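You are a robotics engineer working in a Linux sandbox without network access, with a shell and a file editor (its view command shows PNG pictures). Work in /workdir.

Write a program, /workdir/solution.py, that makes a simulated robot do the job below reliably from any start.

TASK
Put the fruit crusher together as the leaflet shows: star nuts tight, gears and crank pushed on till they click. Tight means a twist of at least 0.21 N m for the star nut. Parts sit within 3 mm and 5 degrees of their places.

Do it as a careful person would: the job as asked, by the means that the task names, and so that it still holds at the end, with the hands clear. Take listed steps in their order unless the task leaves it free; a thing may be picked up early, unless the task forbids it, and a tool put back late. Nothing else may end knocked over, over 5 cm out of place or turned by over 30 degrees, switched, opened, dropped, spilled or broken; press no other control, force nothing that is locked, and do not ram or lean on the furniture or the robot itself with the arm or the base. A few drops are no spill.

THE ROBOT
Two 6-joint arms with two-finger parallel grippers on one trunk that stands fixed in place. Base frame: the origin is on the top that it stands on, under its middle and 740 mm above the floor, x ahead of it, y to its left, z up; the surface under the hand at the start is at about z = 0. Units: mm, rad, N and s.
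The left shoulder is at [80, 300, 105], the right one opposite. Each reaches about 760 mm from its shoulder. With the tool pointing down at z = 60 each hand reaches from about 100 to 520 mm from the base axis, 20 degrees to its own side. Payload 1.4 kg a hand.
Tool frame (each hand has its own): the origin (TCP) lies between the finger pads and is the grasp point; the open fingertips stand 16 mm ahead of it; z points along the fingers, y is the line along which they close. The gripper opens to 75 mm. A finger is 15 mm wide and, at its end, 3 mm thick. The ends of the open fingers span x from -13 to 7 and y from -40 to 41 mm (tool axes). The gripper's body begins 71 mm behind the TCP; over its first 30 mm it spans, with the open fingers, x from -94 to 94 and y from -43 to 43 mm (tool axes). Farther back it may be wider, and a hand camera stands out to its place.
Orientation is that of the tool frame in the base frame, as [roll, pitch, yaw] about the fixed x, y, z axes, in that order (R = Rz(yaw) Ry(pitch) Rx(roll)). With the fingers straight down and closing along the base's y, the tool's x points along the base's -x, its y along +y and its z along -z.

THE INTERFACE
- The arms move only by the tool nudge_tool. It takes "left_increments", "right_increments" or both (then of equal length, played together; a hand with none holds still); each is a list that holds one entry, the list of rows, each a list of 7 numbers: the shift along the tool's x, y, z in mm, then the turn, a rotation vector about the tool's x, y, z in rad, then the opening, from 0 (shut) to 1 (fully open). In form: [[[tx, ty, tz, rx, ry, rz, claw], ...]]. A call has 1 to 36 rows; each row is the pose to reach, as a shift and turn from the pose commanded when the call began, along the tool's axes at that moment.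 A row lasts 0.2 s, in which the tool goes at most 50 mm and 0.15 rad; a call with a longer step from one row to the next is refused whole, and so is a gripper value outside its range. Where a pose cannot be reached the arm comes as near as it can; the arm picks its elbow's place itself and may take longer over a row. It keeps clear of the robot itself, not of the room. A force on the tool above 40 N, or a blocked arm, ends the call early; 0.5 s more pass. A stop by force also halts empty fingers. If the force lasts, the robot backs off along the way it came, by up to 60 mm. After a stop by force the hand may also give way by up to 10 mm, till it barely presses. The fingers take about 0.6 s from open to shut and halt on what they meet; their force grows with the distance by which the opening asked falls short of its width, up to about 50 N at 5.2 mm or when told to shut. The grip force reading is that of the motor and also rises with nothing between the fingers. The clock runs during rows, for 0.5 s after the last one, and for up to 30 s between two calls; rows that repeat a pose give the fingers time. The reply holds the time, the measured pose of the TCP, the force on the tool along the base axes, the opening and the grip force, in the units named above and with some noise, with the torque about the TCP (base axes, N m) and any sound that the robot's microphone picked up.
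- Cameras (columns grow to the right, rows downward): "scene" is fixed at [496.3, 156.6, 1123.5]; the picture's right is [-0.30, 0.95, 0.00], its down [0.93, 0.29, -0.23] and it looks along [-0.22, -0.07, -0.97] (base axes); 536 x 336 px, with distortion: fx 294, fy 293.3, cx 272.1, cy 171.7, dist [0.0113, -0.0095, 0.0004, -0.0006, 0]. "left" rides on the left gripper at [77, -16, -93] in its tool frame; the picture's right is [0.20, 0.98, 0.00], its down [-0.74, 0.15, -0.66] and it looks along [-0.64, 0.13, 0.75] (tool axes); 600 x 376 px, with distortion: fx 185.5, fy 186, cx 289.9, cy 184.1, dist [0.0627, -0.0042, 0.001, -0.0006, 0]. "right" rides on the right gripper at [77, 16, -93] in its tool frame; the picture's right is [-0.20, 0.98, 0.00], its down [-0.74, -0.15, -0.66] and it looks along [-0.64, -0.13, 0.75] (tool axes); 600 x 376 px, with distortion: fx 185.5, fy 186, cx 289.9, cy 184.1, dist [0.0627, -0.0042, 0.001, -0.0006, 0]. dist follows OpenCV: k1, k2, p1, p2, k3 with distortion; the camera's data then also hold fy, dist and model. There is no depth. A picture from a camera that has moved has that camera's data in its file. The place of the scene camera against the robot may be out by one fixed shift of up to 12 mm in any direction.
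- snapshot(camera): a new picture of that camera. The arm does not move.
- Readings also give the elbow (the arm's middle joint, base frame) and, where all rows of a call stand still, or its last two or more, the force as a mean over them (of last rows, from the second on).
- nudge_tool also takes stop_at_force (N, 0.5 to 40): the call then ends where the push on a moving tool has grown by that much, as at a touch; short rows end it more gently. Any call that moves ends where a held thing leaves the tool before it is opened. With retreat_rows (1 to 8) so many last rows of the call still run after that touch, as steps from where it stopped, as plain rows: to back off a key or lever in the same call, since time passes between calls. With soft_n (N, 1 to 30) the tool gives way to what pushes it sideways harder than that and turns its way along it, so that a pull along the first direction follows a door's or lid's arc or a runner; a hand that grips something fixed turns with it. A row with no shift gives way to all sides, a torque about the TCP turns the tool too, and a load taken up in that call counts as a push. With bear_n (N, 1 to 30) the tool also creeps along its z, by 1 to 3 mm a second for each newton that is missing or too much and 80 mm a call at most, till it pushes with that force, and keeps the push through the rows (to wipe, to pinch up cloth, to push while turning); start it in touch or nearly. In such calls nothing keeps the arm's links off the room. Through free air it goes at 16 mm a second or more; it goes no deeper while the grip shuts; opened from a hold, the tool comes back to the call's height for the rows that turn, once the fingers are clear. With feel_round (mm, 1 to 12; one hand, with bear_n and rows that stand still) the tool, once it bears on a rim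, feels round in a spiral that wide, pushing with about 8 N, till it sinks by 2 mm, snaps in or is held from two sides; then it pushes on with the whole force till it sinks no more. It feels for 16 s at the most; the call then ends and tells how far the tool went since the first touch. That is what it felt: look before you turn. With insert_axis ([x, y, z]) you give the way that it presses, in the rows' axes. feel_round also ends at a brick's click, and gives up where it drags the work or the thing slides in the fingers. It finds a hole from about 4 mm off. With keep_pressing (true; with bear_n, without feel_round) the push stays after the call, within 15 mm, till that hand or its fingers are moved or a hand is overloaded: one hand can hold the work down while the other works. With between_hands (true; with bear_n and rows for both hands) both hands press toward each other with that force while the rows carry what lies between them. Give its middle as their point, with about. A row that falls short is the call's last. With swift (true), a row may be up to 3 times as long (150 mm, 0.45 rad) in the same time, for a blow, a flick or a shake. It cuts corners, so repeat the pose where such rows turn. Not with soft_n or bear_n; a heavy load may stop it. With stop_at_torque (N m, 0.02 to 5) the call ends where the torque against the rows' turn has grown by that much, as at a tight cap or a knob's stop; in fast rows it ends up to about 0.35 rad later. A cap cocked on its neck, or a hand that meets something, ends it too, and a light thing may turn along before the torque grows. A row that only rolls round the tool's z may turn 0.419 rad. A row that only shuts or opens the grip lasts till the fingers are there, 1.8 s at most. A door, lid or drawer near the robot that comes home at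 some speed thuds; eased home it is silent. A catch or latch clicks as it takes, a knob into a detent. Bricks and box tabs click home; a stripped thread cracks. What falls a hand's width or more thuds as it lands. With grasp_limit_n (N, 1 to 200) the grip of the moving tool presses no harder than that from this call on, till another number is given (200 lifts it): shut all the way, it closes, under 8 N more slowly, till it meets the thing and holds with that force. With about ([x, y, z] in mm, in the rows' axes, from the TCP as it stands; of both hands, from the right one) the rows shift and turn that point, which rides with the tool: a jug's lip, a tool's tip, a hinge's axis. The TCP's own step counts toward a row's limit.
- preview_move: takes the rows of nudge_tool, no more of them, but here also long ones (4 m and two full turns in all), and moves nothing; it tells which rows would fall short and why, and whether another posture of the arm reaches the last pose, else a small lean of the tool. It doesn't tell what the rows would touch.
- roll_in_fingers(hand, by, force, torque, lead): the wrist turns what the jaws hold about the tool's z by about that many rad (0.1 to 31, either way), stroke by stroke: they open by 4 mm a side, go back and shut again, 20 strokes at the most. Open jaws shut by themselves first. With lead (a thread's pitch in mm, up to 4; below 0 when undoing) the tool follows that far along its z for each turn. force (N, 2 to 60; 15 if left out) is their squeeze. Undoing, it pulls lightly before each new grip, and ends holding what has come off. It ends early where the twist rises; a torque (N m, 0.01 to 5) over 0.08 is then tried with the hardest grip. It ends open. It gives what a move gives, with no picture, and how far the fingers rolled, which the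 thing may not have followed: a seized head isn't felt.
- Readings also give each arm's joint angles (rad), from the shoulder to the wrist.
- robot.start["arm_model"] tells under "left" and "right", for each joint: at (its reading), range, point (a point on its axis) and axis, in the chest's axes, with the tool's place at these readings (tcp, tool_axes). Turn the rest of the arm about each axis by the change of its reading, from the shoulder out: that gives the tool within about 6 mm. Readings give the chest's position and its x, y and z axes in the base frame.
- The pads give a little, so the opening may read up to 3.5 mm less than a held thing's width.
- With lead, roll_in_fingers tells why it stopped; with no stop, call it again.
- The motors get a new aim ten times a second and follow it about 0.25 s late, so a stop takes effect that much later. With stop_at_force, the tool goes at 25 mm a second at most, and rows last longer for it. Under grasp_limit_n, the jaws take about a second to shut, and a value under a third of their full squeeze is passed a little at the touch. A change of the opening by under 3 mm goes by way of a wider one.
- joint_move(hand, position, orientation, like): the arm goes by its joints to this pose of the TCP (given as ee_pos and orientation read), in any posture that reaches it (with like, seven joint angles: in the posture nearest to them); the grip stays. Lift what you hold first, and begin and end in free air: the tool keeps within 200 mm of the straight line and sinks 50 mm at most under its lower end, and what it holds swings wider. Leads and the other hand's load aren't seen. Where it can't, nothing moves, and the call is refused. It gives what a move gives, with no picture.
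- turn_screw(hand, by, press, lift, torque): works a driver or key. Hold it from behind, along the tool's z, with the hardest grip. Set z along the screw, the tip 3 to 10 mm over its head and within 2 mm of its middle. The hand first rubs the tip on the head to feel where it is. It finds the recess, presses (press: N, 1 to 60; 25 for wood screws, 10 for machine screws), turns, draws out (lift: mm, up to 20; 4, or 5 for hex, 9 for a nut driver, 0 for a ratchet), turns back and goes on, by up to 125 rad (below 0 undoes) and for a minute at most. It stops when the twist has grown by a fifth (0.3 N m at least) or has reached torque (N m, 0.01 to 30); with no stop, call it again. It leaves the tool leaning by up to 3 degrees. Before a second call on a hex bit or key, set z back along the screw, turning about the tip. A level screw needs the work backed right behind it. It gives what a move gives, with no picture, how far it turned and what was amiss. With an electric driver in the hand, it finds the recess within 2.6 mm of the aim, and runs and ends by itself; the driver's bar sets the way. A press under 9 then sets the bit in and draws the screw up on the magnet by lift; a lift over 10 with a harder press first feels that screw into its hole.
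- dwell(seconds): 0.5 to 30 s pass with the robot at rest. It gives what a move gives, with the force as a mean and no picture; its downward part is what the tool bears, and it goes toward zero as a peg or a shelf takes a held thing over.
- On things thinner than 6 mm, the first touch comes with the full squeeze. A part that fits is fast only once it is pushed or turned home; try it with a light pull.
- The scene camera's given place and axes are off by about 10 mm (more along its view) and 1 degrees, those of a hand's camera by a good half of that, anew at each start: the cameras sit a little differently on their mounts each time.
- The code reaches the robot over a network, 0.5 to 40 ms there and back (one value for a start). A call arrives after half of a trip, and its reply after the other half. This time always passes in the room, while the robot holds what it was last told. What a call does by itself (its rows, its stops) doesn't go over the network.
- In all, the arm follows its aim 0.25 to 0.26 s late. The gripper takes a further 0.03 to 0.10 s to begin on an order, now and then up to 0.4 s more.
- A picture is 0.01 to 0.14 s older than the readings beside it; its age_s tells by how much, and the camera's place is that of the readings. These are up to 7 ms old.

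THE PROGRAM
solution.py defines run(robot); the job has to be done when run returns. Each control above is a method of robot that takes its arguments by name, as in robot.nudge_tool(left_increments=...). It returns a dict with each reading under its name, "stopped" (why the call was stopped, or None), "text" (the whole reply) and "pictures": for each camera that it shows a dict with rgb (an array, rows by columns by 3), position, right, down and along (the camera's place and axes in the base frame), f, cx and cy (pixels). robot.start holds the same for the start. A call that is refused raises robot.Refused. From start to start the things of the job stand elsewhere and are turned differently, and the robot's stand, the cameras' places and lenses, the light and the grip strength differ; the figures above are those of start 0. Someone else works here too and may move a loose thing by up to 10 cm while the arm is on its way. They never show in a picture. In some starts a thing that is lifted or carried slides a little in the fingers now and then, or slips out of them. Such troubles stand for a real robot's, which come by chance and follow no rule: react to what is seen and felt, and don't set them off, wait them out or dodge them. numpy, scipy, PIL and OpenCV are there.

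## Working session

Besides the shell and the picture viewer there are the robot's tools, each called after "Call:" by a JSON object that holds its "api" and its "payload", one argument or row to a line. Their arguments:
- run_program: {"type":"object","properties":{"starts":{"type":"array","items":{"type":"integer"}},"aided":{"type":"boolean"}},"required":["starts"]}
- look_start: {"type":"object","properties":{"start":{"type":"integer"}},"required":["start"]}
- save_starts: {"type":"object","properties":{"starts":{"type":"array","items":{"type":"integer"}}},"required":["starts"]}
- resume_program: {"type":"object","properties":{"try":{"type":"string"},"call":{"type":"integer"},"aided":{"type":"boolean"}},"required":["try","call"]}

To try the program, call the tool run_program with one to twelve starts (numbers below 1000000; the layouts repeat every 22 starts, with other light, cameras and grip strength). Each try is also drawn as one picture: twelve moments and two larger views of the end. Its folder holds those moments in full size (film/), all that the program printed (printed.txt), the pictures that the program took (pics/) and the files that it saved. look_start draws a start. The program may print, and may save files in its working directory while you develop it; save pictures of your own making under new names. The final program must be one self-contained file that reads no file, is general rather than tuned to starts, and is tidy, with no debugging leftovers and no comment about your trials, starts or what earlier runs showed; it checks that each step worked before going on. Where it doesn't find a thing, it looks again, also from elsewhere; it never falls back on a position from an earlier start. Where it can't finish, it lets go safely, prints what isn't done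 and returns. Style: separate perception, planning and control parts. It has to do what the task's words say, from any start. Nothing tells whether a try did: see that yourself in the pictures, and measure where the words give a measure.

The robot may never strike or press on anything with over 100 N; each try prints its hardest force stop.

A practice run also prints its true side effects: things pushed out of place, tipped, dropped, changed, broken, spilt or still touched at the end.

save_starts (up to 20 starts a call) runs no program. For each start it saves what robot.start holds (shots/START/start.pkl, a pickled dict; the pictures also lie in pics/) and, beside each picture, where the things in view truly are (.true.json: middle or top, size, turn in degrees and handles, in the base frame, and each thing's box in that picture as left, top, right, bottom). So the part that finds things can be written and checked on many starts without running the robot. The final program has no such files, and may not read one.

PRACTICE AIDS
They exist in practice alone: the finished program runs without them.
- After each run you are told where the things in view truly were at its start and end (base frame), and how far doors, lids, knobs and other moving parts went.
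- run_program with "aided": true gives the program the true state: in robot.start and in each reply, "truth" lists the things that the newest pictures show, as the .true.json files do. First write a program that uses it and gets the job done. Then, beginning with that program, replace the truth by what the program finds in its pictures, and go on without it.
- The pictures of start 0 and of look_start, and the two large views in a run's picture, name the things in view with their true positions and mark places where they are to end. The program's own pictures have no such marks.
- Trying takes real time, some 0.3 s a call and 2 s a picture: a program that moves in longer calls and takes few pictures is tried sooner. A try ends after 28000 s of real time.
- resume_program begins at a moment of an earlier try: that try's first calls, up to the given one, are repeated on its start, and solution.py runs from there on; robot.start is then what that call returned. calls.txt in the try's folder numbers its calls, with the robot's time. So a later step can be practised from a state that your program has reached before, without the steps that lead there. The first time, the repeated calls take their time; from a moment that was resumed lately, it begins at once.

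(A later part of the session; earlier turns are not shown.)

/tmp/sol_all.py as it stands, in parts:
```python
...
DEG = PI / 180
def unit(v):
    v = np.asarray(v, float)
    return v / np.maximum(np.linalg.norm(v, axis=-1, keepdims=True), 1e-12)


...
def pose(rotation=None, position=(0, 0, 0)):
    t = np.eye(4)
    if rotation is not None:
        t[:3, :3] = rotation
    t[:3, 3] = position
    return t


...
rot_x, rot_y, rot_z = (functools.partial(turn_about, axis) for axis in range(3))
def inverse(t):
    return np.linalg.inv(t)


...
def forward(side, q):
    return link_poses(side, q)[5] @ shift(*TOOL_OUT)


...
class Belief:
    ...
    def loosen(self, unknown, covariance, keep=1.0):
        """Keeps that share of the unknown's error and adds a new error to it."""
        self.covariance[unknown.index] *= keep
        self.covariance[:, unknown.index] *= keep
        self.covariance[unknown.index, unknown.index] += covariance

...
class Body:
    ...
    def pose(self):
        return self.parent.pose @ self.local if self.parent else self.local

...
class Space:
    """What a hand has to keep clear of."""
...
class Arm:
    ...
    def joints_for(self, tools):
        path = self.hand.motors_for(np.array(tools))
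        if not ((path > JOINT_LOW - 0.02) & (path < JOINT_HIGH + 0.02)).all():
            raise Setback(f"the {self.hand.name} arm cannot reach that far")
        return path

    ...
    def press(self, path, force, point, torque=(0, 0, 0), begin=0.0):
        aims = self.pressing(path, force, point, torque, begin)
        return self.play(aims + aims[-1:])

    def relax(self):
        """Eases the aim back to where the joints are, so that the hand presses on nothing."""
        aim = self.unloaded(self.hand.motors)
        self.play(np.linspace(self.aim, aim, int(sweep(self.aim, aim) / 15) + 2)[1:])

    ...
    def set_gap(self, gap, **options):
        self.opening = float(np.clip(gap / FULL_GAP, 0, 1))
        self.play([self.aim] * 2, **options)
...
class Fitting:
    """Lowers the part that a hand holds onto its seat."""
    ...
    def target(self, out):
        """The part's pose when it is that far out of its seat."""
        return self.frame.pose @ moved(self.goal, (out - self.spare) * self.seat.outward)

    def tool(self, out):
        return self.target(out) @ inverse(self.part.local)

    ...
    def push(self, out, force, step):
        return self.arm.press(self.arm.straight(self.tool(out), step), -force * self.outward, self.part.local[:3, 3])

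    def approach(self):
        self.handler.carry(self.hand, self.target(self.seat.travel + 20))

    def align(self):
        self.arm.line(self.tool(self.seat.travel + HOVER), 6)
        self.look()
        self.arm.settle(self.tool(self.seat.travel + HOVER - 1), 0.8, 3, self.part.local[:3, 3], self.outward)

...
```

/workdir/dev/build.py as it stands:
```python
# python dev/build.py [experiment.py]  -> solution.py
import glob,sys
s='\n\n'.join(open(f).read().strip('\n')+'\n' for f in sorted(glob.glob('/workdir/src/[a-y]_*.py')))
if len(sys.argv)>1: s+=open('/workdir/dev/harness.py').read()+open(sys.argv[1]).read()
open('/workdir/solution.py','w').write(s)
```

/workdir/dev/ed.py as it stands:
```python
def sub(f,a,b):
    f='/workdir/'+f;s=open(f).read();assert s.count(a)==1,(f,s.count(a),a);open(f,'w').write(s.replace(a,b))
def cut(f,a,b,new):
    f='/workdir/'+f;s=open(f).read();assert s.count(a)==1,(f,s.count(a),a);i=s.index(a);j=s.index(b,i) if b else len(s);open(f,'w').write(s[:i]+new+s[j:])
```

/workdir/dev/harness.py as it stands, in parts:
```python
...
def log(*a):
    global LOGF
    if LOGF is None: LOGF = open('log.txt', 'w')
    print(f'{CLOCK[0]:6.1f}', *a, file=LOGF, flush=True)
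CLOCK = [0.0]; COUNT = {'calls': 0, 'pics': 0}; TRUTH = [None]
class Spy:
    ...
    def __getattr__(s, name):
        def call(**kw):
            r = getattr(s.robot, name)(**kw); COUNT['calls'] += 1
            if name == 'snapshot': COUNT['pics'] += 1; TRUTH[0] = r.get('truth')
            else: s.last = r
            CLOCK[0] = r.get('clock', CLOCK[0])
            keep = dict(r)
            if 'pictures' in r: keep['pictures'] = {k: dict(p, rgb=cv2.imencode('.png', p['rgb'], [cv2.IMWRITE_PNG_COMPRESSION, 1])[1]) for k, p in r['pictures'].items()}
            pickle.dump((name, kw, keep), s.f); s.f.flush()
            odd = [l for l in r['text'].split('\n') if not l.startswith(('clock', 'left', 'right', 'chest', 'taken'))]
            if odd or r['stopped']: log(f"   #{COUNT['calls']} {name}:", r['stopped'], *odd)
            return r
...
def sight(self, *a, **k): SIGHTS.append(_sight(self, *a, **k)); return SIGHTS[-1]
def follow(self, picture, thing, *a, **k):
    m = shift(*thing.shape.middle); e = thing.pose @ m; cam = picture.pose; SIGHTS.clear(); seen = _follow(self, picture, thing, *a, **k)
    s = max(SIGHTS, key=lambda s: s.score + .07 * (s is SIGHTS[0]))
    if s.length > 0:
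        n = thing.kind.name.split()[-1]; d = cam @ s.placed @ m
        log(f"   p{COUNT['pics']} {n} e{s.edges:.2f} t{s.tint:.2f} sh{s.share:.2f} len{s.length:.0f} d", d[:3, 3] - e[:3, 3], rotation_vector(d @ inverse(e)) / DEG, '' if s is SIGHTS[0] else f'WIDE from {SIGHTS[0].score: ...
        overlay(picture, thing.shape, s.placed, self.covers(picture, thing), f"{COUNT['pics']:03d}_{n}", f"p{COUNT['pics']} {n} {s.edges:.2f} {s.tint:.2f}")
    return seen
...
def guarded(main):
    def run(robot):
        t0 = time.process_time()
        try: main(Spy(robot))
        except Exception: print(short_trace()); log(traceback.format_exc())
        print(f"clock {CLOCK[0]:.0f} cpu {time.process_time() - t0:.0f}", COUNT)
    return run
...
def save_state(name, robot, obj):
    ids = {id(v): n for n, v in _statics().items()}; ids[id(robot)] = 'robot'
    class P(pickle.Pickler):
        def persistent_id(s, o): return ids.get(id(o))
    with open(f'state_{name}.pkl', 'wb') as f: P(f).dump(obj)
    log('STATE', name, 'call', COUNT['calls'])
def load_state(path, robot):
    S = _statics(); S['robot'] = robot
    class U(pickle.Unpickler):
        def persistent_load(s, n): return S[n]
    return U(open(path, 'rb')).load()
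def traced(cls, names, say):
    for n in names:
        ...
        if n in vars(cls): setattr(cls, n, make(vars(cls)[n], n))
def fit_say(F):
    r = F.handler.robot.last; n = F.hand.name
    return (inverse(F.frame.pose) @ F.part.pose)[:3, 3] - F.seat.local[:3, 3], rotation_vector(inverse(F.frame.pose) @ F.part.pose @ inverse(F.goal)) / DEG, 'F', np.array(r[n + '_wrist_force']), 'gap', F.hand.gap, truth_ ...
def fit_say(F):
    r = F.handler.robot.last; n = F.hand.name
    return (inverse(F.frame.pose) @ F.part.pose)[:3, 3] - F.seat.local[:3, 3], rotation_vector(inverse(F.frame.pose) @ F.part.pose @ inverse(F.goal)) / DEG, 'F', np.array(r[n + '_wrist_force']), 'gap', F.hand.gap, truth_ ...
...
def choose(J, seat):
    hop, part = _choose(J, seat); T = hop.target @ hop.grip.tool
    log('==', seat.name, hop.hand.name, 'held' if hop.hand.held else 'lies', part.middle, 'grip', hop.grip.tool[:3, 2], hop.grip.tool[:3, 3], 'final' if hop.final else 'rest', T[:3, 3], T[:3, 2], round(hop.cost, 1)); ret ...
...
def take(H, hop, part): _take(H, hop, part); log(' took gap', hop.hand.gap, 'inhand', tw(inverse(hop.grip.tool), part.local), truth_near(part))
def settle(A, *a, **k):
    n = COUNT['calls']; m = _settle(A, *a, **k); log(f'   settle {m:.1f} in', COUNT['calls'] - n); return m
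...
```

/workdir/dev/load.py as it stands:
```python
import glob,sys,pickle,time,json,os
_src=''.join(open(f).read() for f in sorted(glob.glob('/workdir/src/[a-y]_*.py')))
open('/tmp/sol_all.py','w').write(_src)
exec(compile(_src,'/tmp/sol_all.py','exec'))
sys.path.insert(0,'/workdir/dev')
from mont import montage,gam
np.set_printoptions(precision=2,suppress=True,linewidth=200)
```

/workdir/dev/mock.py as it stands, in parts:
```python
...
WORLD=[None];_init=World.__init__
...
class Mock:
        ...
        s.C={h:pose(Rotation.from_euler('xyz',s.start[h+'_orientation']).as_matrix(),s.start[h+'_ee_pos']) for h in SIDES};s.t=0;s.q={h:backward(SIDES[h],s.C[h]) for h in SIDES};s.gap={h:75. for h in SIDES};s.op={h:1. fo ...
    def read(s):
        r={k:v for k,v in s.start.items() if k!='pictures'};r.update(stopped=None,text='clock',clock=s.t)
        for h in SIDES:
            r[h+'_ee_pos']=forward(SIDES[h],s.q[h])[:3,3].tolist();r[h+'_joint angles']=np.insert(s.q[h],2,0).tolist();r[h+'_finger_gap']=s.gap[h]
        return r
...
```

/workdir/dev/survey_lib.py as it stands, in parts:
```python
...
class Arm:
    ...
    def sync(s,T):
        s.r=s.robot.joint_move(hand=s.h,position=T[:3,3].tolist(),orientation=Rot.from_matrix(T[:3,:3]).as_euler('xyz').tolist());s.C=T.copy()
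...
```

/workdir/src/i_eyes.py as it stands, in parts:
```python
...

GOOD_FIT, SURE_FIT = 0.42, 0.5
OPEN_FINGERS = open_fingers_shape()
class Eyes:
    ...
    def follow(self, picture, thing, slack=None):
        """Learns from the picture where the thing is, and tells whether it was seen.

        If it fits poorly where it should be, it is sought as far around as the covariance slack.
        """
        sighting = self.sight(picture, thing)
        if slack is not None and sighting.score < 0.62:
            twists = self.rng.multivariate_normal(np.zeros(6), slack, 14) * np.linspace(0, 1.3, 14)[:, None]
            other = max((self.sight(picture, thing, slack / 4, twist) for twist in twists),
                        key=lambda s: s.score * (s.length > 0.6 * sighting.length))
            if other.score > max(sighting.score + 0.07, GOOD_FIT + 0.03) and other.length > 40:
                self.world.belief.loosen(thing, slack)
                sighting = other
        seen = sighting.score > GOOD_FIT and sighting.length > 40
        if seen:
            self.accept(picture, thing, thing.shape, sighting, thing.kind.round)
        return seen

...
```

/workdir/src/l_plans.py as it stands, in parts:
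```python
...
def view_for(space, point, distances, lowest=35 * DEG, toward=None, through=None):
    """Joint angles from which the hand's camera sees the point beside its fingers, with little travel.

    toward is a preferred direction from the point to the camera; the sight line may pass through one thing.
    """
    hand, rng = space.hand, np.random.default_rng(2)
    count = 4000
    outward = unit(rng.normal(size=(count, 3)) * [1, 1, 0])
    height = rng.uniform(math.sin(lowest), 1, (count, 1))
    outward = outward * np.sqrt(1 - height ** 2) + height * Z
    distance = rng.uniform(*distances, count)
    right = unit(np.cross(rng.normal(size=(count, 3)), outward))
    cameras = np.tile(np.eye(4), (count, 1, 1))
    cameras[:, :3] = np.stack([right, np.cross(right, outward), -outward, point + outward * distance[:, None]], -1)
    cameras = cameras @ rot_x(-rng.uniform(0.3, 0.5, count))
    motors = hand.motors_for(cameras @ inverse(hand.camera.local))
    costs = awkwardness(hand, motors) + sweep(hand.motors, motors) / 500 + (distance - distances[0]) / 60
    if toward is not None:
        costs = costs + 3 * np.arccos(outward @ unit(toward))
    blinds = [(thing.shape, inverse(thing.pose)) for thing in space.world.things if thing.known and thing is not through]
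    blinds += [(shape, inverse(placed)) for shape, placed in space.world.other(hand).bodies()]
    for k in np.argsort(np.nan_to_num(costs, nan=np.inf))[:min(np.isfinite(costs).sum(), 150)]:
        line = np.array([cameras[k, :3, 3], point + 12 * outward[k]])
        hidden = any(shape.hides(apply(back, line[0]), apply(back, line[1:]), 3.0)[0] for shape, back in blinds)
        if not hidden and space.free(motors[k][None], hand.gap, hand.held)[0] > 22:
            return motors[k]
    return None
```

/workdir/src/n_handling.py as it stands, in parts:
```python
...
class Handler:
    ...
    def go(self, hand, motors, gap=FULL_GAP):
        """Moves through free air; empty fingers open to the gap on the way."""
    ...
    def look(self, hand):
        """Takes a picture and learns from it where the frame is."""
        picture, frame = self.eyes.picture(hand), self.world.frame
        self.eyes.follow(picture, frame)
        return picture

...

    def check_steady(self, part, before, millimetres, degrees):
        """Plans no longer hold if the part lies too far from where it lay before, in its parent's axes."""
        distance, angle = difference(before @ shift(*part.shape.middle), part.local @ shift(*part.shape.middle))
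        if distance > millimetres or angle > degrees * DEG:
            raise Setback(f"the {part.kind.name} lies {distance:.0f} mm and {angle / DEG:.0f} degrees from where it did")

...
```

View /workdir/runs/013_start8/film.png

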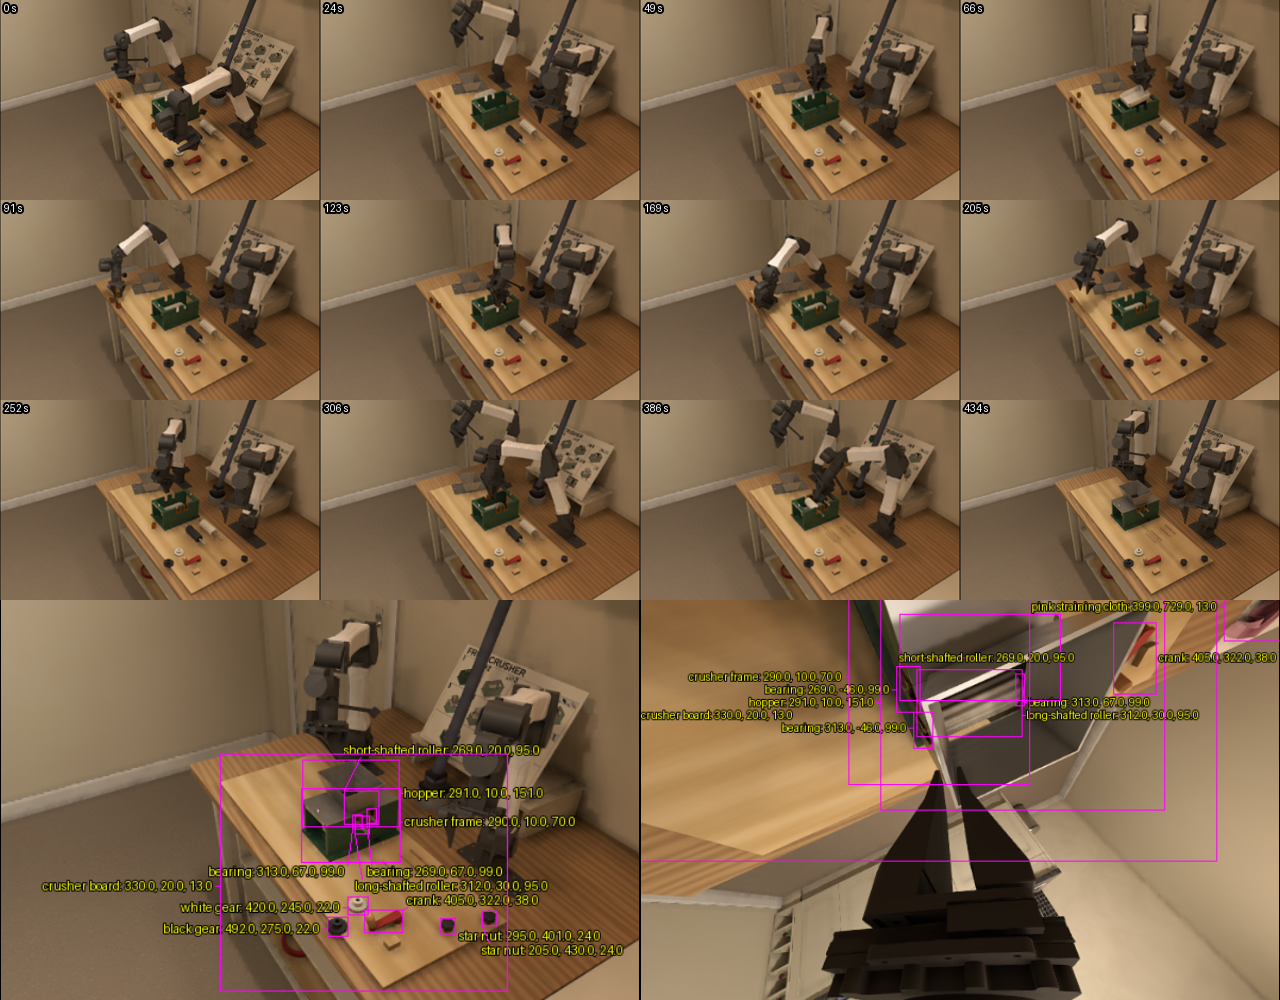

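```bash
cd /workdir; cat dev/n1.py dev/p1.py dev/worlds.py dev/x3.py; python - <<'E'
import json
for t in json.load(open('/workdir/shots/8/pics/000_scene.true.json'))['things']: print(t)
E
```

```text
from worlds import *
for Fy in (-40,10,60,110):
    W=World();W.board.put(None,shift(330,Fy+10,12),spread(1,.1));W.frame.put(None,shift(290,Fy,12),spread(1,.1))
    for h in W.hands: h.read(np.array([-.5,-.3,1.6,1.3,1.57,0]),np.zeros(6));h.foot.parent.local=shift(z=105)
    S=leaflet()
    for s in S[:8]: W.add(s.kind).put(None,W.frame.pose@s.local,spread(1,1))
    for s in S[8:10]:
        print('Fy',Fy,'stud',s.local[0,3])
        for h in W.hands:
            sp=Space(W,h,other_arm=False);o=h.name+': '
            for depth in (8,12):
              for lean in (0,8,15,22,30):
                yaws=np.arange(-180,180,5)*DEG;ok=np.ones(len(yaws),bool)
                for z in (0,8):
                    # pad point (1,0,16-depth/2) at nut height 23-depth/2
                    g=shift(z=23-depth/2+z)@rot_y(PI-lean*DEG)@shift(2,0,-(16-depth/2))
                    T=W.frame.pose@s.local@rot_z(yaws)@g;q=h.motors_for(T);ok&=joint_room(q)>.04
                    if ok.any(): ok[ok]=sp.clearance(q[ok],27.5+9,fine=True)[0]>2.0
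                runs=[];k=0
                d=np.r_[ok,ok];best=(0,0)
                for i in range(len(ok)):
                    n=0
                    while n<len(ok) and d[i+n]: n+=1
                    best=max(best,(n,i))
                o+=f'd{depth}l{lean}:{best[0]*5}@{best[1]*5-180} ' if best[0] else ''
            print('  ',o)
from worlds import *
import collections
for s in map(int,sys.argv[1:]):
    W,parts=world_of(truth_of(s));P=Planner(W);out=[]
    for seat in leaflet():
        c=[p for p in parts if p.kind is seat.kind]
        if c: part=c[0];parts.remove(part)
        else:
            part=W.add(seat.kind);part.put(None,W.frame.pose@seat.local,spread(1,1));continue
        t0=time.process_time();o=seat.name.split()[-1][:4]+':'
        for k in range(5):
            try: hop=P.next_hop(part,seat)
            except Setback as e: o+='FAIL';break
            ta,tb=hop.source@hop.grip.tool,hop.target@hop.grip.tool
            o+=f"{hop.hand.name[0]}{hop.cost:.1f}({angle_between(ta[:3,2],-Z)/DEG:.0f},{angle_between(tb[:3,2],-Z)/DEG:.0f})"
            if hop.final: break
            rest=min(((angle_between(r[2,:3],(hop.target@S)[2,:3]),i,j) for i,r in enumerate(part.kind.rests) for j,S in enumerate(part.kind.symmetries)))
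            T=hop.target@part.kind.symmetries[rest[2]];R=turn(turn_onto(T[:3,:3]@part.kind.rests[rest[1]][2,:3],Z))@pose(T[:3,:3])
            part.put(None,part.kind.standing(R,*apply(T,part.shape.middle)[:2],12),spread(1,1))
        part.put(None,W.frame.pose@seat.local,spread(1,1));out.append(o+f"[{time.process_time()-t0:.1f}]")
    print(s,' '.join(out),flush=True)
# worlds from truth files, for planner tests
from load import *
KN={'pulp dish':DISH,'bearing':BEARING,'long-shafted roller':WHITE_ROLLER,'short-shafted roller':BLACK_ROLLER,'hopper':HOPPER,'star nut':NUT,'white gear':WHITE_GEAR,'black gear':BLACK_GEAR,'crank':CRANK}
def pose_from_truth(t,rng=np.random.default_rng(0)):
    n=t['name'];k=KN[n];c=t['centre'];yaw=t['yaw']*DEG;tilt=t['tilt']
    R=rot_z(yaw)
    if 'roller' in n: R=R@rot_x(-PI/2)
    elif n in('pulp dish','hopper'): R=R@rot_z(-PI/2)
    elif n=='crank': R=R@(rot_y(14*DEG) if tilt<45 else rot_x(PI/2))
    elif n=='bearing' and tilt>45: R=R@(rot_y(PI/2) if t['foot_top_z'][1]-t['foot_top_z'][0]<21 else rot_x(PI/2))
    elif n=='star nut': R=R@rot_x(tilt*DEG)
    elif 'gear' in n: R=rot_y(tilt*DEG*(1 if c[0]>330 else -1))@R
    return moved(R,np.array(c)-apply(R,k.shape.middle))
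def world_of(truth,start=None):
    W=World();tr={t['name']:t for t in truth};Fy=tr['crusher frame']['centre'][1]
    W.board.put(None,shift(330,Fy+10,12),spread(1,.1));W.frame.put(None,shift(290,Fy,12),spread(1,.1));parts=[]
    for t in truth:
        if t['name'] in KN:
            p=W.add(KN[t['name']]);p.put(None,pose_from_truth(t),spread(1,1));parts.append(p)
    for h in W.hands: h.read(np.array([-.5,-.3,1.6,1.3,1.57,0]),np.zeros(6));h.foot.parent.local=shift(z=105)
    return W,parts
def truth_of(s): return json.load(open(f'/workdir/shots/{s}/pics/000_scene.true.json'))['things']
def main(robot):
    H = Handler(robot); W = H.world
    np.set_printoptions(precision=3)
    for hand in W.hands:
        arm = H.arms[hand]; arm.make_aim_sure()
        base = np.array([-.1, .1, 1.0, 1.3, PI/2, 0])
        for q5, q6 in ((PI/2, 0), (1.17, 1.16), (1.17, -1.16), (1.97, 1.16), (1.97, -1.16), (PI/2, 1.95), (PI/2, -1.95), (.7, 0), (2.44, 0), (.7, 1.2), (2.44, -1.2), (.7, -1.2), (2.44, 1.2))[:13 if hand.side > 0 else 3]:
            q = base.copy(); q[4:] = q5, q6
            try:
                arm.travel([q]); q = q.copy(); q[3] = 1.52; arm.travel([q])
            except Setback as e: print(e)
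            r = robot.last; print(hand.name, q[3:], hand.motors[3:], (hand.motors - q)[:3], r[hand.name + '_ft_torque'])
run = guarded(main)
{'name': 'pulp dish', 'centre': [250.0, -140.0, 30.0], 'size': [92.0, 130.0, 36.0], 'yaw': 90.0, 'tilt': 0, 'foot_top_z': [12.0, 48.0], 'box': [257, 149, 292, 170]}
{'name': 'bearing', 'centre': [511.0, -234.0, 17.0], 'size': [17.0, 26.0, 34.0], 'yaw': -153.0, 'tilt': 0, 'foot_top_z': [0.0, 34.0], 'box': [193, 171, 203, 183]}
{'name': 'bearing', 'centre': [432.0, 34.0, 29.0], 'size': [17.0, 26.0, 34.0], 'yaw': -42.0, 'tilt': 0, 'foot_top_z': [12.0, 46.0], 'box': [254, 203, 261, 218]}
{'name': 'bearing', 'centre': [525.0, -306.0, 17.0], 'size': [17.0, 26.0, 34.0], 'yaw': -5.0, 'tilt': 0, 'foot_top_z': [0.0, 34.0], 'box': [182, 162, 191, 174]}
{'name': 'bearing', 'centre': [473.0, -315.0, 29.0], 'size': [17.0, 26.0, 34.0], 'yaw': 145.0, 'tilt': 0, 'foot_top_z': [12.0, 46.0], 'box': [195, 153, 202, 166]}
{'name': 'long-shafted roller', 'centre': [214.0, 209.0, 32.0], 'size': [40.0, 40.0, 174.0], 'yaw': 0.0, 'tilt': 90, 'foot_top_z': [11.0, 53.0], 'box': [334, 200, 374, 236]}
{'name': 'short-shafted roller', 'centre': [299.0, 200.0, 32.0], 'size': [40.0, 40.0, 155.0], 'yaw': 0.0, 'tilt': 90, 'foot_top_z': [11.0, 53.0], 'box': [316, 210, 344, 244]}
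{'name': 'hopper', 'centre': [265.0, -321.0, 46.0], 'size': [138.0, 214.0, 68.0], 'yaw': 76.0, 'tilt': 0, 'foot_top_z': [12.0, 80.0], 'box': [219, 119, 284, 160]}
{'name': 'white gear', 'centre': [420.0, 245.0, 22.0], 'size': [42.0, 42.0, 20.0], 'yaw': -125.0, 'tilt': 0, 'foot_top_z': [12.0, 32.0], 'box': [291, 250, 308, 264]}
{'name': 'black gear', 'centre': [492.0, 275.0, 22.0], 'size': [42.0, 42.0, 20.0], 'yaw': -64.0, 'tilt': 0, 'foot_top_z': [12.0, 32.0], 'box': [274, 266, 291, 282]}
{'name': 'crank', 'centre': [405.0, 322.0, 38.0], 'size': [78.0, 22.0, 62.0], 'yaw': -9.0, 'tilt': 14, 'foot_top_z': [-2.0, 78.0], 'box': [305, 260, 337, 279]}
{'name': 'star nut', 'centre': [295.0, 401.0, 24.0], 'size': [30.0, 30.0, 23.0], 'yaw': -44.0, 'tilt': 0, 'foot_top_z': [12.0, 35.0], 'box': [369, 267, 381, 280]}
{'name': 'star nut', 'centre': [205.0, 430.0, 24.0], 'size': [30.0, 30.0, 23.0], 'yaw': -154.0, 'tilt': 0, 'foot_top_z': [12.0, 35.0], 'box': [404, 261, 416, 273]}
{'name': 'crusher board', 'centre': [330.0, 20.0, 13.0], 'size': [860.0, 330.0, 26.0], 'yaw': 90.0, 'tilt': 0, 'foot_top_z': [0.0, 26.0], 'box': [184, 137, 425, 328]}
{'name': 'crusher frame', 'centre': [290.0, 10.0, 70.0], 'size': [150.0, 216.0, 116.0], 'yaw': 90.0, 'tilt': 0, 'foot_top_z': [12.0, 128.0], 'box': [252, 159, 335, 214]}
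{'name': 'pink straining cloth', 'centre': [399.0, 729.0, 13.0], 'corners': [[475.0, 837.0, 1.0], [316.0, 848.0, 1.0], [301.0, 629.0, 2.0], [470.0, 603.0, 2.0]], 'top_z': 44.0, 'own_corners': [[316.0, 848.0, 1.0], [301.0, 629.0, 2.0], [470.0, 603.0, 2.0], [475.0, 837.0, 1.0]], 'lies_open': 0.37}
```

```bash
cd /workdir/dev; export OMP_NUM_THREADS=1 OPENBLAS_NUM_THREADS=1; time python n1.py; tail -30 ../runs/013_start7/log.txt | cut -c1-180
```

```text
Fy -40 stud -95.0
   left: d8l0:5@170 d8l8:10@-135 d8l15:35@-20 d8l22:25@-10 d8l30:55@-85 d12l0:20@170 d12l8:25@-145 d12l15:15@-5 d12l22:30@-15 d12l30:50@-80 
   right: d8l0:75@115 d8l8:40@130 d8l15:45@-20 d8l22:55@0 d8l30:75@15 d12l0:100@90 d12l8:50@125 d12l15:15@-5 d12l22:25@0 d12l30:70@15 
Fy -40 stud 95.0
   left: d8l22:10@-10 d8l30:15@-105 d12l22:20@-15 d12l30:10@-105 
   right: d8l15:55@-15 d8l22:25@-10 d8l30:20@95 d12l15:50@-20 d12l22:30@-10 d12l30:15@100 
Fy 10 stud -95.0
   left: d8l0:70@175 d8l8:35@-160 d8l15:45@-20 d8l22:40@-50 d8l30:65@-85 d12l0:95@175 d12l8:50@-170 d12l15:15@-5 d12l22:20@5 d12l30:60@-80 
   right: d8l0:40@150 d8l8:30@130 d8l15:40@-15 d8l22:30@25 d8l30:60@30 d12l0:55@135 d12l8:40@125 d12l15:15@-5 d12l22:25@-20 d12l30:55@30 
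Fy 10 stud 95.0
   left: d8l15:40@-35 d8l22:25@-10 d8l30:20@-110 d12l15:30@-25 d12l22:30@-15 d12l30:15@-110 
   right: d8l15:20@20 d8l22:25@-10 d8l30:20@95 d12l15:15@15 d12l22:30@-10 d12l30:15@100 
Fy 60 stud -95.0
   left: d8l0:75@175 d8l8:40@-165 d8l15:45@-20 d8l22:80@-50 d8l30:85@-85 d12l0:100@175 d12l8:50@-170 d12l15:15@-5 d12l22:45@-20 d12l30:80@-80 
   right: d8l15:25@0 d8l22:60@-5 d8l30:50@40 d12l8:15@90 d12l15:15@-5 d12l22:30@-5 d12l30:45@40 
Fy 60 stud 95.0
   left: d8l15:65@-35 d8l22:25@-10 d8l30:20@-110 d12l15:55@-25 d12l22:30@-15 d12l30:15@-110 
   right: d8l30:10@95 d12l30:10@100 
Fy 110 stud -95.0
   left: d8l0:70@-180 d8l8:30@-155 d8l15:45@-20 d8l22:85@-50 d8l30:115@-85 d12l0:95@-180 d12l8:40@-160 d12l15:15@-5 d12l22:45@-20 d12l30:110@-80 
   right: d8l15:15@80 d8l22:45@10 d8l30:85@5 d12l22:15@10 d12l30:85@0 
Fy 110 stud 95.0
   left: d8l8:80@-50 d8l15:75@-35 d8l22:25@-10 d8l30:20@-110 d12l0:5@90 d12l8:95@-55 d12l15:55@-25 d12l22:30@-15 d12l30:15@-110 
   right: 
 718.5  enter [-1.7 -0.7 29.8] [ 0.1  0.6 -0.1] F [ 1.6 -4.3  0.2] gap 38.6 (array([-23.,  13., 125.]), -3.0, 91)
 720.4  push 2.999999663891046 5 [ 1.8 -0.9  4.6] [-0.4 -0.1  0.9] F [-0.4 -0.5  0.1] gap 38.6 (array([-23.,  13., 125.]), -3.0, 91)
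 721.1  bring_home [ 2.5 -0.2  4.7] [-0.3 -0.1  1. ] F [-1.1  2.4 -3.2] gap 38.6 (array([-23.,  13., 125.]), -3.0, 91)
 723.9    p99 frame e0.77 t0.72 sh0.41 len1731 d [ 0.1  0.  -0.2] [ 0.1  0.2 -0. ]  
 723.9    p99 roller e0.59 t0.27 sh0.55 len353 d [ 1.1 -0.3 -1.3] [0.7 0.3 0.6]  
 723.9  release [ 1.2 -0.1 -1.3] [0.7 0.  0.6] F [ 1.4  0.9 -2.6] gap 47.6 (array([-23.,  10.,  83.]), 0.0, 90)
 723.9 STATE 6 call 365
 723.9 == hopper right lies [ 292. -383.   46.] grip [ 0.  -0.3 -0.9] [ 3.  64.9 61.8] final [286.7 -54.9 178.1] [ 0.   0.3 -0.9] 3.7
 734.6    p100 hopper e0.65 t0.59 sh0.89 len2159 d [-0.8 -0.2  2. ] [-0.2 -0.2 -0.4]  
 735.6    settle 0.6 in 1
 737.0    p101 hopper e0.67 t0.51 sh0.82 len2021 d [ 0.3 -0.2  0.5] [ 0.1 -0.5  0.1]  
 741.2    settle 0.4 in 3
 743.8    p102 hopper e0.70 t0.53 sh0.72 len2272 d [ 0.9 -0.9 -0.3] [ 0.2 -0.6  0.2]  
 743.8  took gap 2.6 inhand [-1.7 -0.7 -0.1 -0.6  0.5  0.1] (array([  -1., -393.,   62.]), -155.0, 1)
 743.8 == hopper right held [ 289.9 -382.2   75. ] grip [ 0.  -0.3 -1. ] [ 4.2 65.  62.6] final [285.5 -55.1 178.9] [-0.   0.3 -1. ] 4.4
 750.2    p103 frame e0.86 t0.33 sh0.25 len638 d [ 0.4  0.8 -0.3] [ 0.1 -0.  -0.1]  
 750.2    p103 hopper e0.62 t0.52 sh0.72 len2275 d [ 0.5 -0.1 -0.1] [-0.2 -0.5  0.1]  
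 753.1    p104 frame e0.86 t0.62 sh0.25 len615 d [ 0.5 -0.5 -0.3] [ 0.  -0.1  0. ]  
 753.1    p104 hopper e0.62 t0.63 sh0.72 len2271 d [-0.  -0.3  0.1] [-0.2  0.1 -0. ]  
 753.1  look [-1.1 -1.3 14.8] [-0.8  0.2  0. ] F [5.  3.2 0.4] gap 2.6 (array([ -2.,  -1., 152.]), -90.0, 2)
 756.0    settle 1.3 in 3
 756.0  align [-0.9 -0.9 14. ] [-0.3  0.4  0. ] F [-4.3 -1.3 -5.6] gap 2.6 (array([ -2.,  -1., 152.]), -90.0, 2)
 758.0  push 3.700000000000003 1 2 [ 2.1 -0.7  2.8] [-0.3 -0.2 -0.2] F [4.2 3.2 1.8] gap 2.6 (array([ -2.,  -1., 152.]), -90.0, 2)
 758.0  enter [ 2.1 -0.7  2.8] [-0.3 -0.2 -0.2] F [4.2 3.2 1.8] gap 2.6 (array([ -2.,  -1., 152.]), -90.0, 2)
 759.1  push -1.9999999999999858 5 [ 2.3 -0.9  0.5] [ 0.1 -0.6 -0.2] F [3.9 3.1 2.8] gap 2.6 (array([ -2.,  -1., 152.]), -90.0, 2)
 759.8  bring_home [ 2.3 -0.8  0.8] [ 0.1 -0.6 -0.2] F [3.3 3.1 1.3] gap 2.6 (array([ -2.,  -1., 152.]), -90.0, 2)
 762.7    p105 frame e0.75 t0.52 sh0.17 len389 d [ 0.2 -0.8 -0.7] [-0.2  0.3 -0. ]  
 762.7    p105 hopper e0.62 t0.61 sh0.84 len2032 d [-0.1 -1.3  1.6] [ 0.3 -0.3 -0.3]  
 762.7  release [ 0.2 -1.   1.3] [ 0.3 -0.3 -0.3] F [-4.3 -1.7 -3.6] gap 11.6 (array([  1.,  -1., 139.]), -90.0, 0)
 762.7 STATE 7 call 391
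real	0m6.014s
user	0m5.710s
sys	0m0.169s
```

```bash
cd /workdir/dev; export OMP_NUM_THREADS=1 OPENBLAS_NUM_THREADS=1
python - <<'E'
from ed import *
sub('dev/harness.py',"""        def call(**kw):
""","""        def call(**kw):
            if CLOCK[0] > LIMIT[0] or time.time() - T0 > LIMIT[1]: raise SystemError('time cap')
""")
sub('dev/harness.py',"CLOCK = [0.0];","LIMIT = [1500, 2400]; T0 = time.time(); CLOCK = [0.0];")
s=open('harness.py').read();i=s.index('def fit_say');j=s.index('def fit_say',i+5);open('harness.py','w').write(s[:i]+s[j:])
cut('src/i_eyes.py',"        sighting = self.sight(picture, thing)\n        if slack","        seen = sighting.score",'''        sighting = self.sight(picture, thing)
        if slack is not None and sighting.score < SURE_FIT:
            twists = self.rng.multivariate_normal(np.zeros(6), slack, 14) * np.linspace(0, 1.3, 14)[:, None]
            other = max((self.sight(picture, thing, slack / 4, twist) for twist in twists),
                        key=lambda s: s.score * (s.length > 0.6 * sighting.length))
            if other.score > max(sighting.score + 0.12, GOOD_FIT + 0.05) and other.length > 40:
                self.world.belief.loosen(thing, slack)
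                sighting = other
''')
sub('src/i_eyes.py',"GOOD_FIT, SURE_FIT = 0.42, 0.5","GOOD_FIT, SURE_FIT = 0.36, 0.5")
sub('src/n_handling.py',"""    def check_steady(""",'''    def witness(self, hand, part, toward):
        """Lets the other hand look at the part, if it can from that direction or the opposite one."""
        other = self.world.other(hand)
        motors = view_for(Space(self.world, other), part.middle, (120, 220), 5 * DEG, toward, part)
        if motors is not None:
            self.go(other, motors)
        return motors is not None and self.eyes.follow(self.look(other), part)

    def check_steady(''')
sub('src/l_plans.py',"costs = costs + 3 * np.arccos(outward @ unit(toward))","costs = costs + 3 * np.arccos(np.abs(outward @ unit(toward)))")
E
cat > x4.py <<'E'
def peek(F, label):
    H = F.handler; o = H.world.other(F.hand); pic = H.look(o); H.eyes.follow(pic, F.part)
    r = H.robot.last; log(label, *fit_say(F), 'T', r[F.hand.name + '_ft_torque'], [(t['centre'], t['yaw']) for t in TRUTH[0] if t['name'] == 'crusher frame'])
def main(robot):
    J = load_state('/workdir/runs/013_start8/state_7.pkl', robot); H = J.handler; W = J.world; COUNT['calls'] = 244
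    seat = J.seats[8]
    hop, part = J.choose(seat); H.take(hop, part)
    hop, part = J.choose(seat); F = Fitting(H, hop, seat); arm = F.arm; hand = F.hand
    F.approach(); F.align(); H.witness(hand, part, hand.tool.pose[:3, 1]); peek(F, 'witness')
    arm.settle(F.tool(seat.travel + 3), 0.6, 4, part.local[:3, 3], F.outward); peek(F, 'settled'); save_state('a', robot, (J, F))
    F.push(seat.travel - 3, 3, 1.5); peek(F, 'pushed')
    def swing(a0, a1, out, force):
        path = arm.joints_for([F.target(out) @ rot_z(-a * DEG) @ inverse(part.local) for a in np.linspace(a0, a1, 8)[1:]])
        return arm.press(path, -force * Z, part.local[:3, 3], begin=1.0)
    swing(0, 45, seat.travel - 3, 3); peek(F, 'turned'); save_state('b', robot, (J, F))
    arm.press([hand.motors], 2 * Z, part.local[:3, 3]); peek(F, 'pulled')
    swing(45, 45, seat.travel - 3, 1); peek(F, 'back')
    for k in range(8):
        arm.relax(); out = F.out; arm.set_gap(36); peek(F, 'open')
        swing(45, 0, out, 0); arm.set_gap(0, grasp_limit_n=8); log('shut', hand.gap, H.robot.last[hand.name + '_grip_force'])
        swing(0, 45, out, 2); peek(F, 'turned')
    save_state('c', robot, (J, F))
run = guarded(main)
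E
python build.py x4.py; sed -i 's/^CAP.*//' mock.py; python mock.py 8; tail -30 /tmp/mock/log.txt | cut -c1-200
```

```text
main:2390 > take:2380 > take:2043 > reach:2026 > park:1989 > go:1985 > travel:1897 > glide:1886 > play:1858 > play:1824 > call:2268 > nudge_tool:31 AssertionError ('reach', array([-0.3,  0.7,  0.6,  1.6,  1.7, -0.2]))
clock 0 cpu 3 {'calls': 244, 'pics': 0}
  File "/workdir/solution.py", line 2043, in take
    self.reach(hop, part, hold)
    ~~~~~~~~~~^^^^^^^^^^^^^^^^^
  File "/workdir/solution.py", line 2026, in reach
    self.park(self.world.other(hand))
    ~~~~~~~~~^^^^^^^^^^^^^^^^^^^^^^^^
  File "/workdir/solution.py", line 1989, in park
    self.go(hand, PARKED)
    ~~~~~~~^^^^^^^^^^^^^^
  File "/workdir/solution.py", line 1985, in go
    arm.travel(stops)
    ~~~~~~~~~~^^^^^^^
  File "/workdir/solution.py", line 1897, in travel
    self.glide(path[:-1] + [before + share * (last - before) for share in (0.7, 0.92, 1.0)])
    ~~~~~~~~~~^^^^^^^^^^^^^^^^^^^^^^^^^^^^^^^^^^^^^^^^^^^^^^^^^^^^^^^^^^^^^^^^^^^^^^^^^^^^^^
  File "/workdir/solution.py", line 1886, in glide
    if self.play(aims + aims[-1:], **options)["stopped"]:
       ~~~~~~~~~^^^^^^^^^^^^^^^^^^^^^^^^^^^^^
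  File "/workdir/solution.py", line 1858, in play
    return play([self], [aims], **options)
  File "/workdir/solution.py", line 1824, in play
    reply = arms[0].robot.nudge_tool(**{arm.hand.name + "_increments": [[[*twist.tolist(), arm.opening] for twist in own[:count]]]
                                        for arm, own in zip(arms, twists)}, **options)
  File "/workdir/solution.py", line 2268, in call
    r = getattr(s.robot, name)(**kw); COUNT['calls'] += 1
  File "/workdir/dev/mock.py", line 31, in nudge_tool
    q=backward(SIDES[h],s.C[h]@D);assert ((q>JOINT_LOW)&(q<JOINT_HIGH)).all(),('reach',q)
                                         ~~~~~~~~~~~~~~~~~~~~~~~~~~~~~~~~~~^^
AssertionError: ('reach', array([-0.3,  0.7,  0.6,  1.6,  1.7, -0.2]))
```

```bash
cd /workdir/dev; export OMP_NUM_THREADS=1 OPENBLAS_NUM_THREADS=1
python - <<'E'
from ed import *
sub('dev/harness.py',"    return U(open(path, 'rb')).load()\n","""    obj = U(open(path, 'rb')).load()
    if hasattr(robot.robot, 'sync'): robot.robot.sync(obj[0] if isinstance(obj, tuple) else obj)
    return obj
""")
sub('dev/mock.py',"    def read(s):\n","""    def sync(s,J):
        WORLD[0]=J.world
        for hand,arm in J.handler.arms.items(): h=hand.name;s.C[h]=forward(hand.side,arm.aim);s.q[h]=hand.motors.copy();s.gap[h]=hand.gap;s.op[h]=arm.opening
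    def read(s):
""")
E
python build.py x4.py; python mock.py 8; tail -30 /tmp/mock/log.txt | cut -c1-200
```

```text
clock 80 cpu 6 {'calls': 323, 'pics': 27}
  53.2 turned [ -3.3   6.2 -22.9] [  1.6   1.2 -45. ] F [ 0.5  0.  -0.1] gap 26.0 (array([  5., 391.,  12.]), -44.0, 0) T [0.0, 0.02, -0.04] [([290.0, 10.0, 70.0], 90.0)]
  54.8    p20 frame e0.80 t0.80 sh0.80 len200 d [ 0. -0. -0.] [ 0.  0. -0.]  
  54.8    p20 nut e0.80 t0.80 sh0.80 len200 d [-0.  0.  0.] [ 0. -0.  0.]  
  54.8 open [ -3.3   6.2 -22.9] [  1.6   1.2 -45. ] F [ 0.5  0.  -0.1] gap 36.0 (array([  5., 391.,  12.]), -44.0, 0) T [0.0, 0.02, -0.04] [([290.0, 10.0, 70.0], 90.0)]
  57.8 shut 26.0 0.0
  59.9    p21 frame e0.80 t0.80 sh0.80 len200 d [-0. -0.  0.] [ 0. -0.  0.]  
  59.9    p21 nut e0.80 t0.80 sh0.80 len200 d [-0. -0.  0.] [ 0. -0.  0.]  
  59.9 turned [ -3.3   6.2 -29.4] [  1.6   1.2 -45. ] F [ 0.5  0.  -0.1] gap 26.0 (array([  5., 391.,  12.]), -44.0, 0) T [0.0, 0.02, -0.04] [([290.0, 10.0, 70.0], 90.0)]
  61.5    p22 frame e0.80 t0.80 sh0.80 len200 d [-0. -0.  0.] [ 0. -0.  0.]  
  61.5    p22 nut e0.80 t0.80 sh0.80 len200 d [-0.  0. -0.] [ 0. -0.  0.]  
  61.5 open [ -3.3   6.2 -29.4] [  1.6   1.2 -45. ] F [ 0.5  0.  -0.1] gap 36.0 (array([  5., 391.,  12.]), -44.0, 0) T [0.0, 0.02, -0.04] [([290.0, 10.0, 70.0], 90.0)]
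  64.5 shut 26.0 0.0
  66.6    p23 frame e0.80 t0.80 sh0.80 len200 d [-0. -0.  0.] [ 0. -0.  0.]  
  66.6    p23 nut e0.80 t0.80 sh0.80 len200 d [ 0. -0. -0.] [-0.  0. -0.]  
  66.6 turned [ -3.4   6.3 -35.8] [  1.6   1.2 -45. ] F [ 0.5  0.  -0.1] gap 26.0 (array([  5., 391.,  12.]), -44.0, 0) T [0.0, 0.02, -0.04] [([290.0, 10.0, 70.0], 90.0)]
  68.2    p24 frame e0.80 t0.80 sh0.80 len200 d [ 0. -0. -0.] [ 0.  0. -0.]  
  68.2    p24 nut e0.80 t0.80 sh0.80 len200 d [-0.  0. -0.] [ 0. -0.  0.]  
  68.2 open [ -3.4   6.3 -35.8] [  1.6   1.2 -45. ] F [ 0.5  0.  -0.1] gap 36.0 (array([  5., 391.,  12.]), -44.0, 0) T [0.0, 0.02, -0.04] [([290.0, 10.0, 70.0], 90.0)]
  71.2 shut 26.0 0.0
  73.3    p25 frame e0.80 t0.80 sh0.80 len200 d [ 0. -0. -0.] [ 0.  0. -0.]  
  73.3    p25 nut e0.80 t0.80 sh0.80 len200 d [-0. -0. -0.] [ 0. -0.  0.]  
  73.3 turned [ -3.4   6.4 -42.3] [  1.6   1.2 -45. ] F [ 0.5  0.  -0.1] gap 26.0 (array([  5., 391.,  12.]), -44.0, 0) T [0.0, 0.02, -0.04] [([290.0, 10.0, 70.0], 90.0)]
  74.9    p26 frame e0.80 t0.80 sh0.80 len200 d [-0. -0.  0.] [ 0. -0.  0.]  
  74.9    p26 nut e0.80 t0.80 sh0.80 len200 d [0. 0. 0.] [0. 0. 0.]  
  74.9 open [ -3.4   6.4 -42.3] [  1.6   1.2 -45. ] F [ 0.5  0.  -0.1] gap 36.0 (array([  5., 391.,  12.]), -44.0, 0) T [0.0, 0.02, -0.04] [([290.0, 10.0, 70.0], 90.0)]
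  77.9 shut 26.0 0.0
  80.0    p27 frame e0.80 t0.80 sh0.80 len200 d [-0. -0.  0.] [ 0. -0.  0.]  
  80.0    p27 nut e0.80 t0.80 sh0.80 len200 d [0. 0. 0.] [ 0.  0. -0.]  
  80.0 turned [ -3.4   6.5 -48.7] [  1.6   1.2 -45. ] F [ 0.5  0.  -0.1] gap 26.0 (array([  5., 391.,  12.]), -44.0, 0) T [0.0, 0.02, -0.04] [([290.0, 10.0, 70.0], 90.0)]
  80.0 STATE c call 323
```

```bash
cd /workdir/dev; export OMP_NUM_THREADS=1 OPENBLAS_NUM_THREADS=1
sed -i 's/out = F.out; arm/out = seat.travel - 2; arm/' x4.py; python build.py x4.py
```

```text
(no output)
```

Call:
{"api": "resume_program", "payload": {
  "try": "013_start8",
  "call": 244,
  "aided": true
}}

```text
start 8: the program ran to its end; ended at 434 s after 0 calls; force stops 0; side effects: none; picture: runs/014_start8/film.png
truly, at the start (base frame, mm): pulp dish middle [250.0, -140.0, 30.0], turned 90.0 degrees; bearing middle [511.0, -234.0, 17.0], turned -153.0 degrees; bearing middle [432.0, 34.0, 29.0], turned -42.0 degrees; bearing middle [525.0, -306.0, 17.0], turned -5.0 degrees; bearing middle [473.0, -315.0, 29.0], turned 145.0 degrees; long-shafted roller middle [214.0, 209.0, 32.0], turned 0.0 degrees; short-shafted roller middle [299.0, 200.0, 32.0], turned 0.0 degrees; hopper middle [265.0, -321.0, 46.0], turned 76.0 degrees; white gear middle [420.0, 245.0, 22.0], turned -125.0 degrees; black gear middle [492.0, 275.0, 22.0], turned -64.0 degrees; crank middle [405.0, 322.0, 38.0], turned -9.0 degrees; star nut middle [295.0, 401.0, 24.0], turned -44.0 degrees; star nut middle [205.0, 430.0, 24.0], turned -154.0 degrees; crusher board middle [330.0, 20.0, 13.0], turned 90.0 degrees; crusher frame middle [290.0, 10.0, 70.0], turned 90.0 degrees; pink straining cloth middle [399.0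, 729.0, 13.0], its own corners [[316.0, 848.0, 1.0], [301.0, 629.0, 2.0], [470.0, 603.0, 2.0], [475.0, 837.0, 1.0]], 37% lying open
truly, at the end (base frame, mm): bearing middle [269.0, 67.0, 99.0], turned -90.0 degrees; bearing middle [269.0, -46.0, 99.0], turned 90.0 degrees; bearing middle [313.0, -46.0, 99.0], turned -90.0 degrees; bearing middle [313.0, 67.0, 99.0], turned 90.0 degrees; long-shafted roller middle [312.0, 30.0, 95.0], turned 0.0 degrees; short-shafted roller middle [269.0, 20.0, 95.0], turned 0.0 degrees; hopper middle [291.0, 10.0, 151.0], turned 90.0 degrees; white gear middle [420.0, 245.0, 22.0], turned -125.0 degrees; black gear middle [492.0, 275.0, 22.0], turned -64.0 degrees; crank middle [405.0, 322.0, 38.0], turned -9.0 degrees; star nut middle [295.0, 401.0, 24.0], turned -44.0 degrees; star nut middle [205.0, 430.0, 24.0], turned -155.0 degrees; crusher frame middle [290.0, 10.0, 70.0], turned 90.0 degrees; crusher board middle [330.0, 20.0, 13.0], turned 90.0 degrees; pink straining cloth middle [399.0, 729.0, 13.0], its own corners [[316.0, 848.0, 1.0], [301.0, 629.0, 2.0], [470.0, 603.0, 2.0], [475.0, 837.0, 1.0]], 37% lying open
main:2390 > load_state:2364 TypeError Robot.__getattr__.<locals>.call() takes 0 positional arguments but 1 was given
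clock 0 cpu 0 {'calls': 0, 'pics': 0}
```

```bash
cd /workdir/dev; export OMP_NUM_THREADS=1 OPENBLAS_NUM_THREADS=1
sed -i "s/if hasattr(robot.robot, 'sync'):/if hasattr(type(robot.robot), 'sync'):/" harness.py; python build.py x4.py
```

```text
(no output)
```

Call:
{"api": "resume_program", "payload": {
  "try": "013_start8",
  "call": 244,
  "aided": true
}}

```text
start 8: the program ran to its end; ended at 542 s after 90 calls; force stops 0; side effects: crusher nut0 is still touched; picture: runs/015_start8/film.png
truly, at the start (base frame, mm): pulp dish middle [250.0, -140.0, 30.0], turned 90.0 degrees; bearing middle [511.0, -234.0, 17.0], turned -153.0 degrees; bearing middle [432.0, 34.0, 29.0], turned -42.0 degrees; bearing middle [525.0, -306.0, 17.0], turned -5.0 degrees; bearing middle [473.0, -315.0, 29.0], turned 145.0 degrees; long-shafted roller middle [214.0, 209.0, 32.0], turned 0.0 degrees; short-shafted roller middle [299.0, 200.0, 32.0], turned 0.0 degrees; hopper middle [265.0, -321.0, 46.0], turned 76.0 degrees; white gear middle [420.0, 245.0, 22.0], turned -125.0 degrees; black gear middle [492.0, 275.0, 22.0], turned -64.0 degrees; crank middle [405.0, 322.0, 38.0], turned -9.0 degrees; star nut middle [295.0, 401.0, 24.0], turned -44.0 degrees; star nut middle [205.0, 430.0, 24.0], turned -154.0 degrees; crusher board middle [330.0, 20.0, 13.0], turned 90.0 degrees; crusher frame middle [290.0, 10.0, 70.0], turned 90.0 degrees; pink straining cloth middle [399.0, 729.0, 13.0], its own corners [[316.0, 848.0, 1.0], [301.0, 629.0, 2.0], [470.0, 603.0, 2.0], [475.0, 837.0, 1.0]], 37% lying open
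truly, at the end (base frame, mm): pulp dish middle [290.0, 11.0, 38.0], turned 90.0 degrees; bearing middle [268.0, 67.0, 99.0], turned -90.0 degrees; bearing middle [312.0, 67.0, 99.0], turned 90.0 degrees; long-shafted roller middle [312.0, 30.0, 95.0], turned 0.0 degrees; short-shafted roller middle [268.0, 21.0, 95.0], turned 0.0 degrees; hopper middle [291.0, 11.0, 151.0], turned 90.0 degrees; white gear middle [420.0, 245.0, 22.0], turned -125.0 degrees; black gear middle [492.0, 275.0, 22.0], turned -64.0 degrees; crank middle [405.0, 322.0, 38.0], turned -9.0 degrees; star nut middle [195.0, 11.0, 138.0], turned -147.0 degrees; star nut middle [205.0, 430.0, 24.0], turned -155.0 degrees; crusher frame middle [290.0, 11.0, 70.0], turned 90.0 degrees; crusher board middle [330.0, 20.0, 13.0], turned 90.0 degrees; fruit crusher leaflet middle [-187.0, 20.0, 233.0], turned 90.0 degrees
clock 542 cpu 7 {'calls': 334, 'pics': 27}
```

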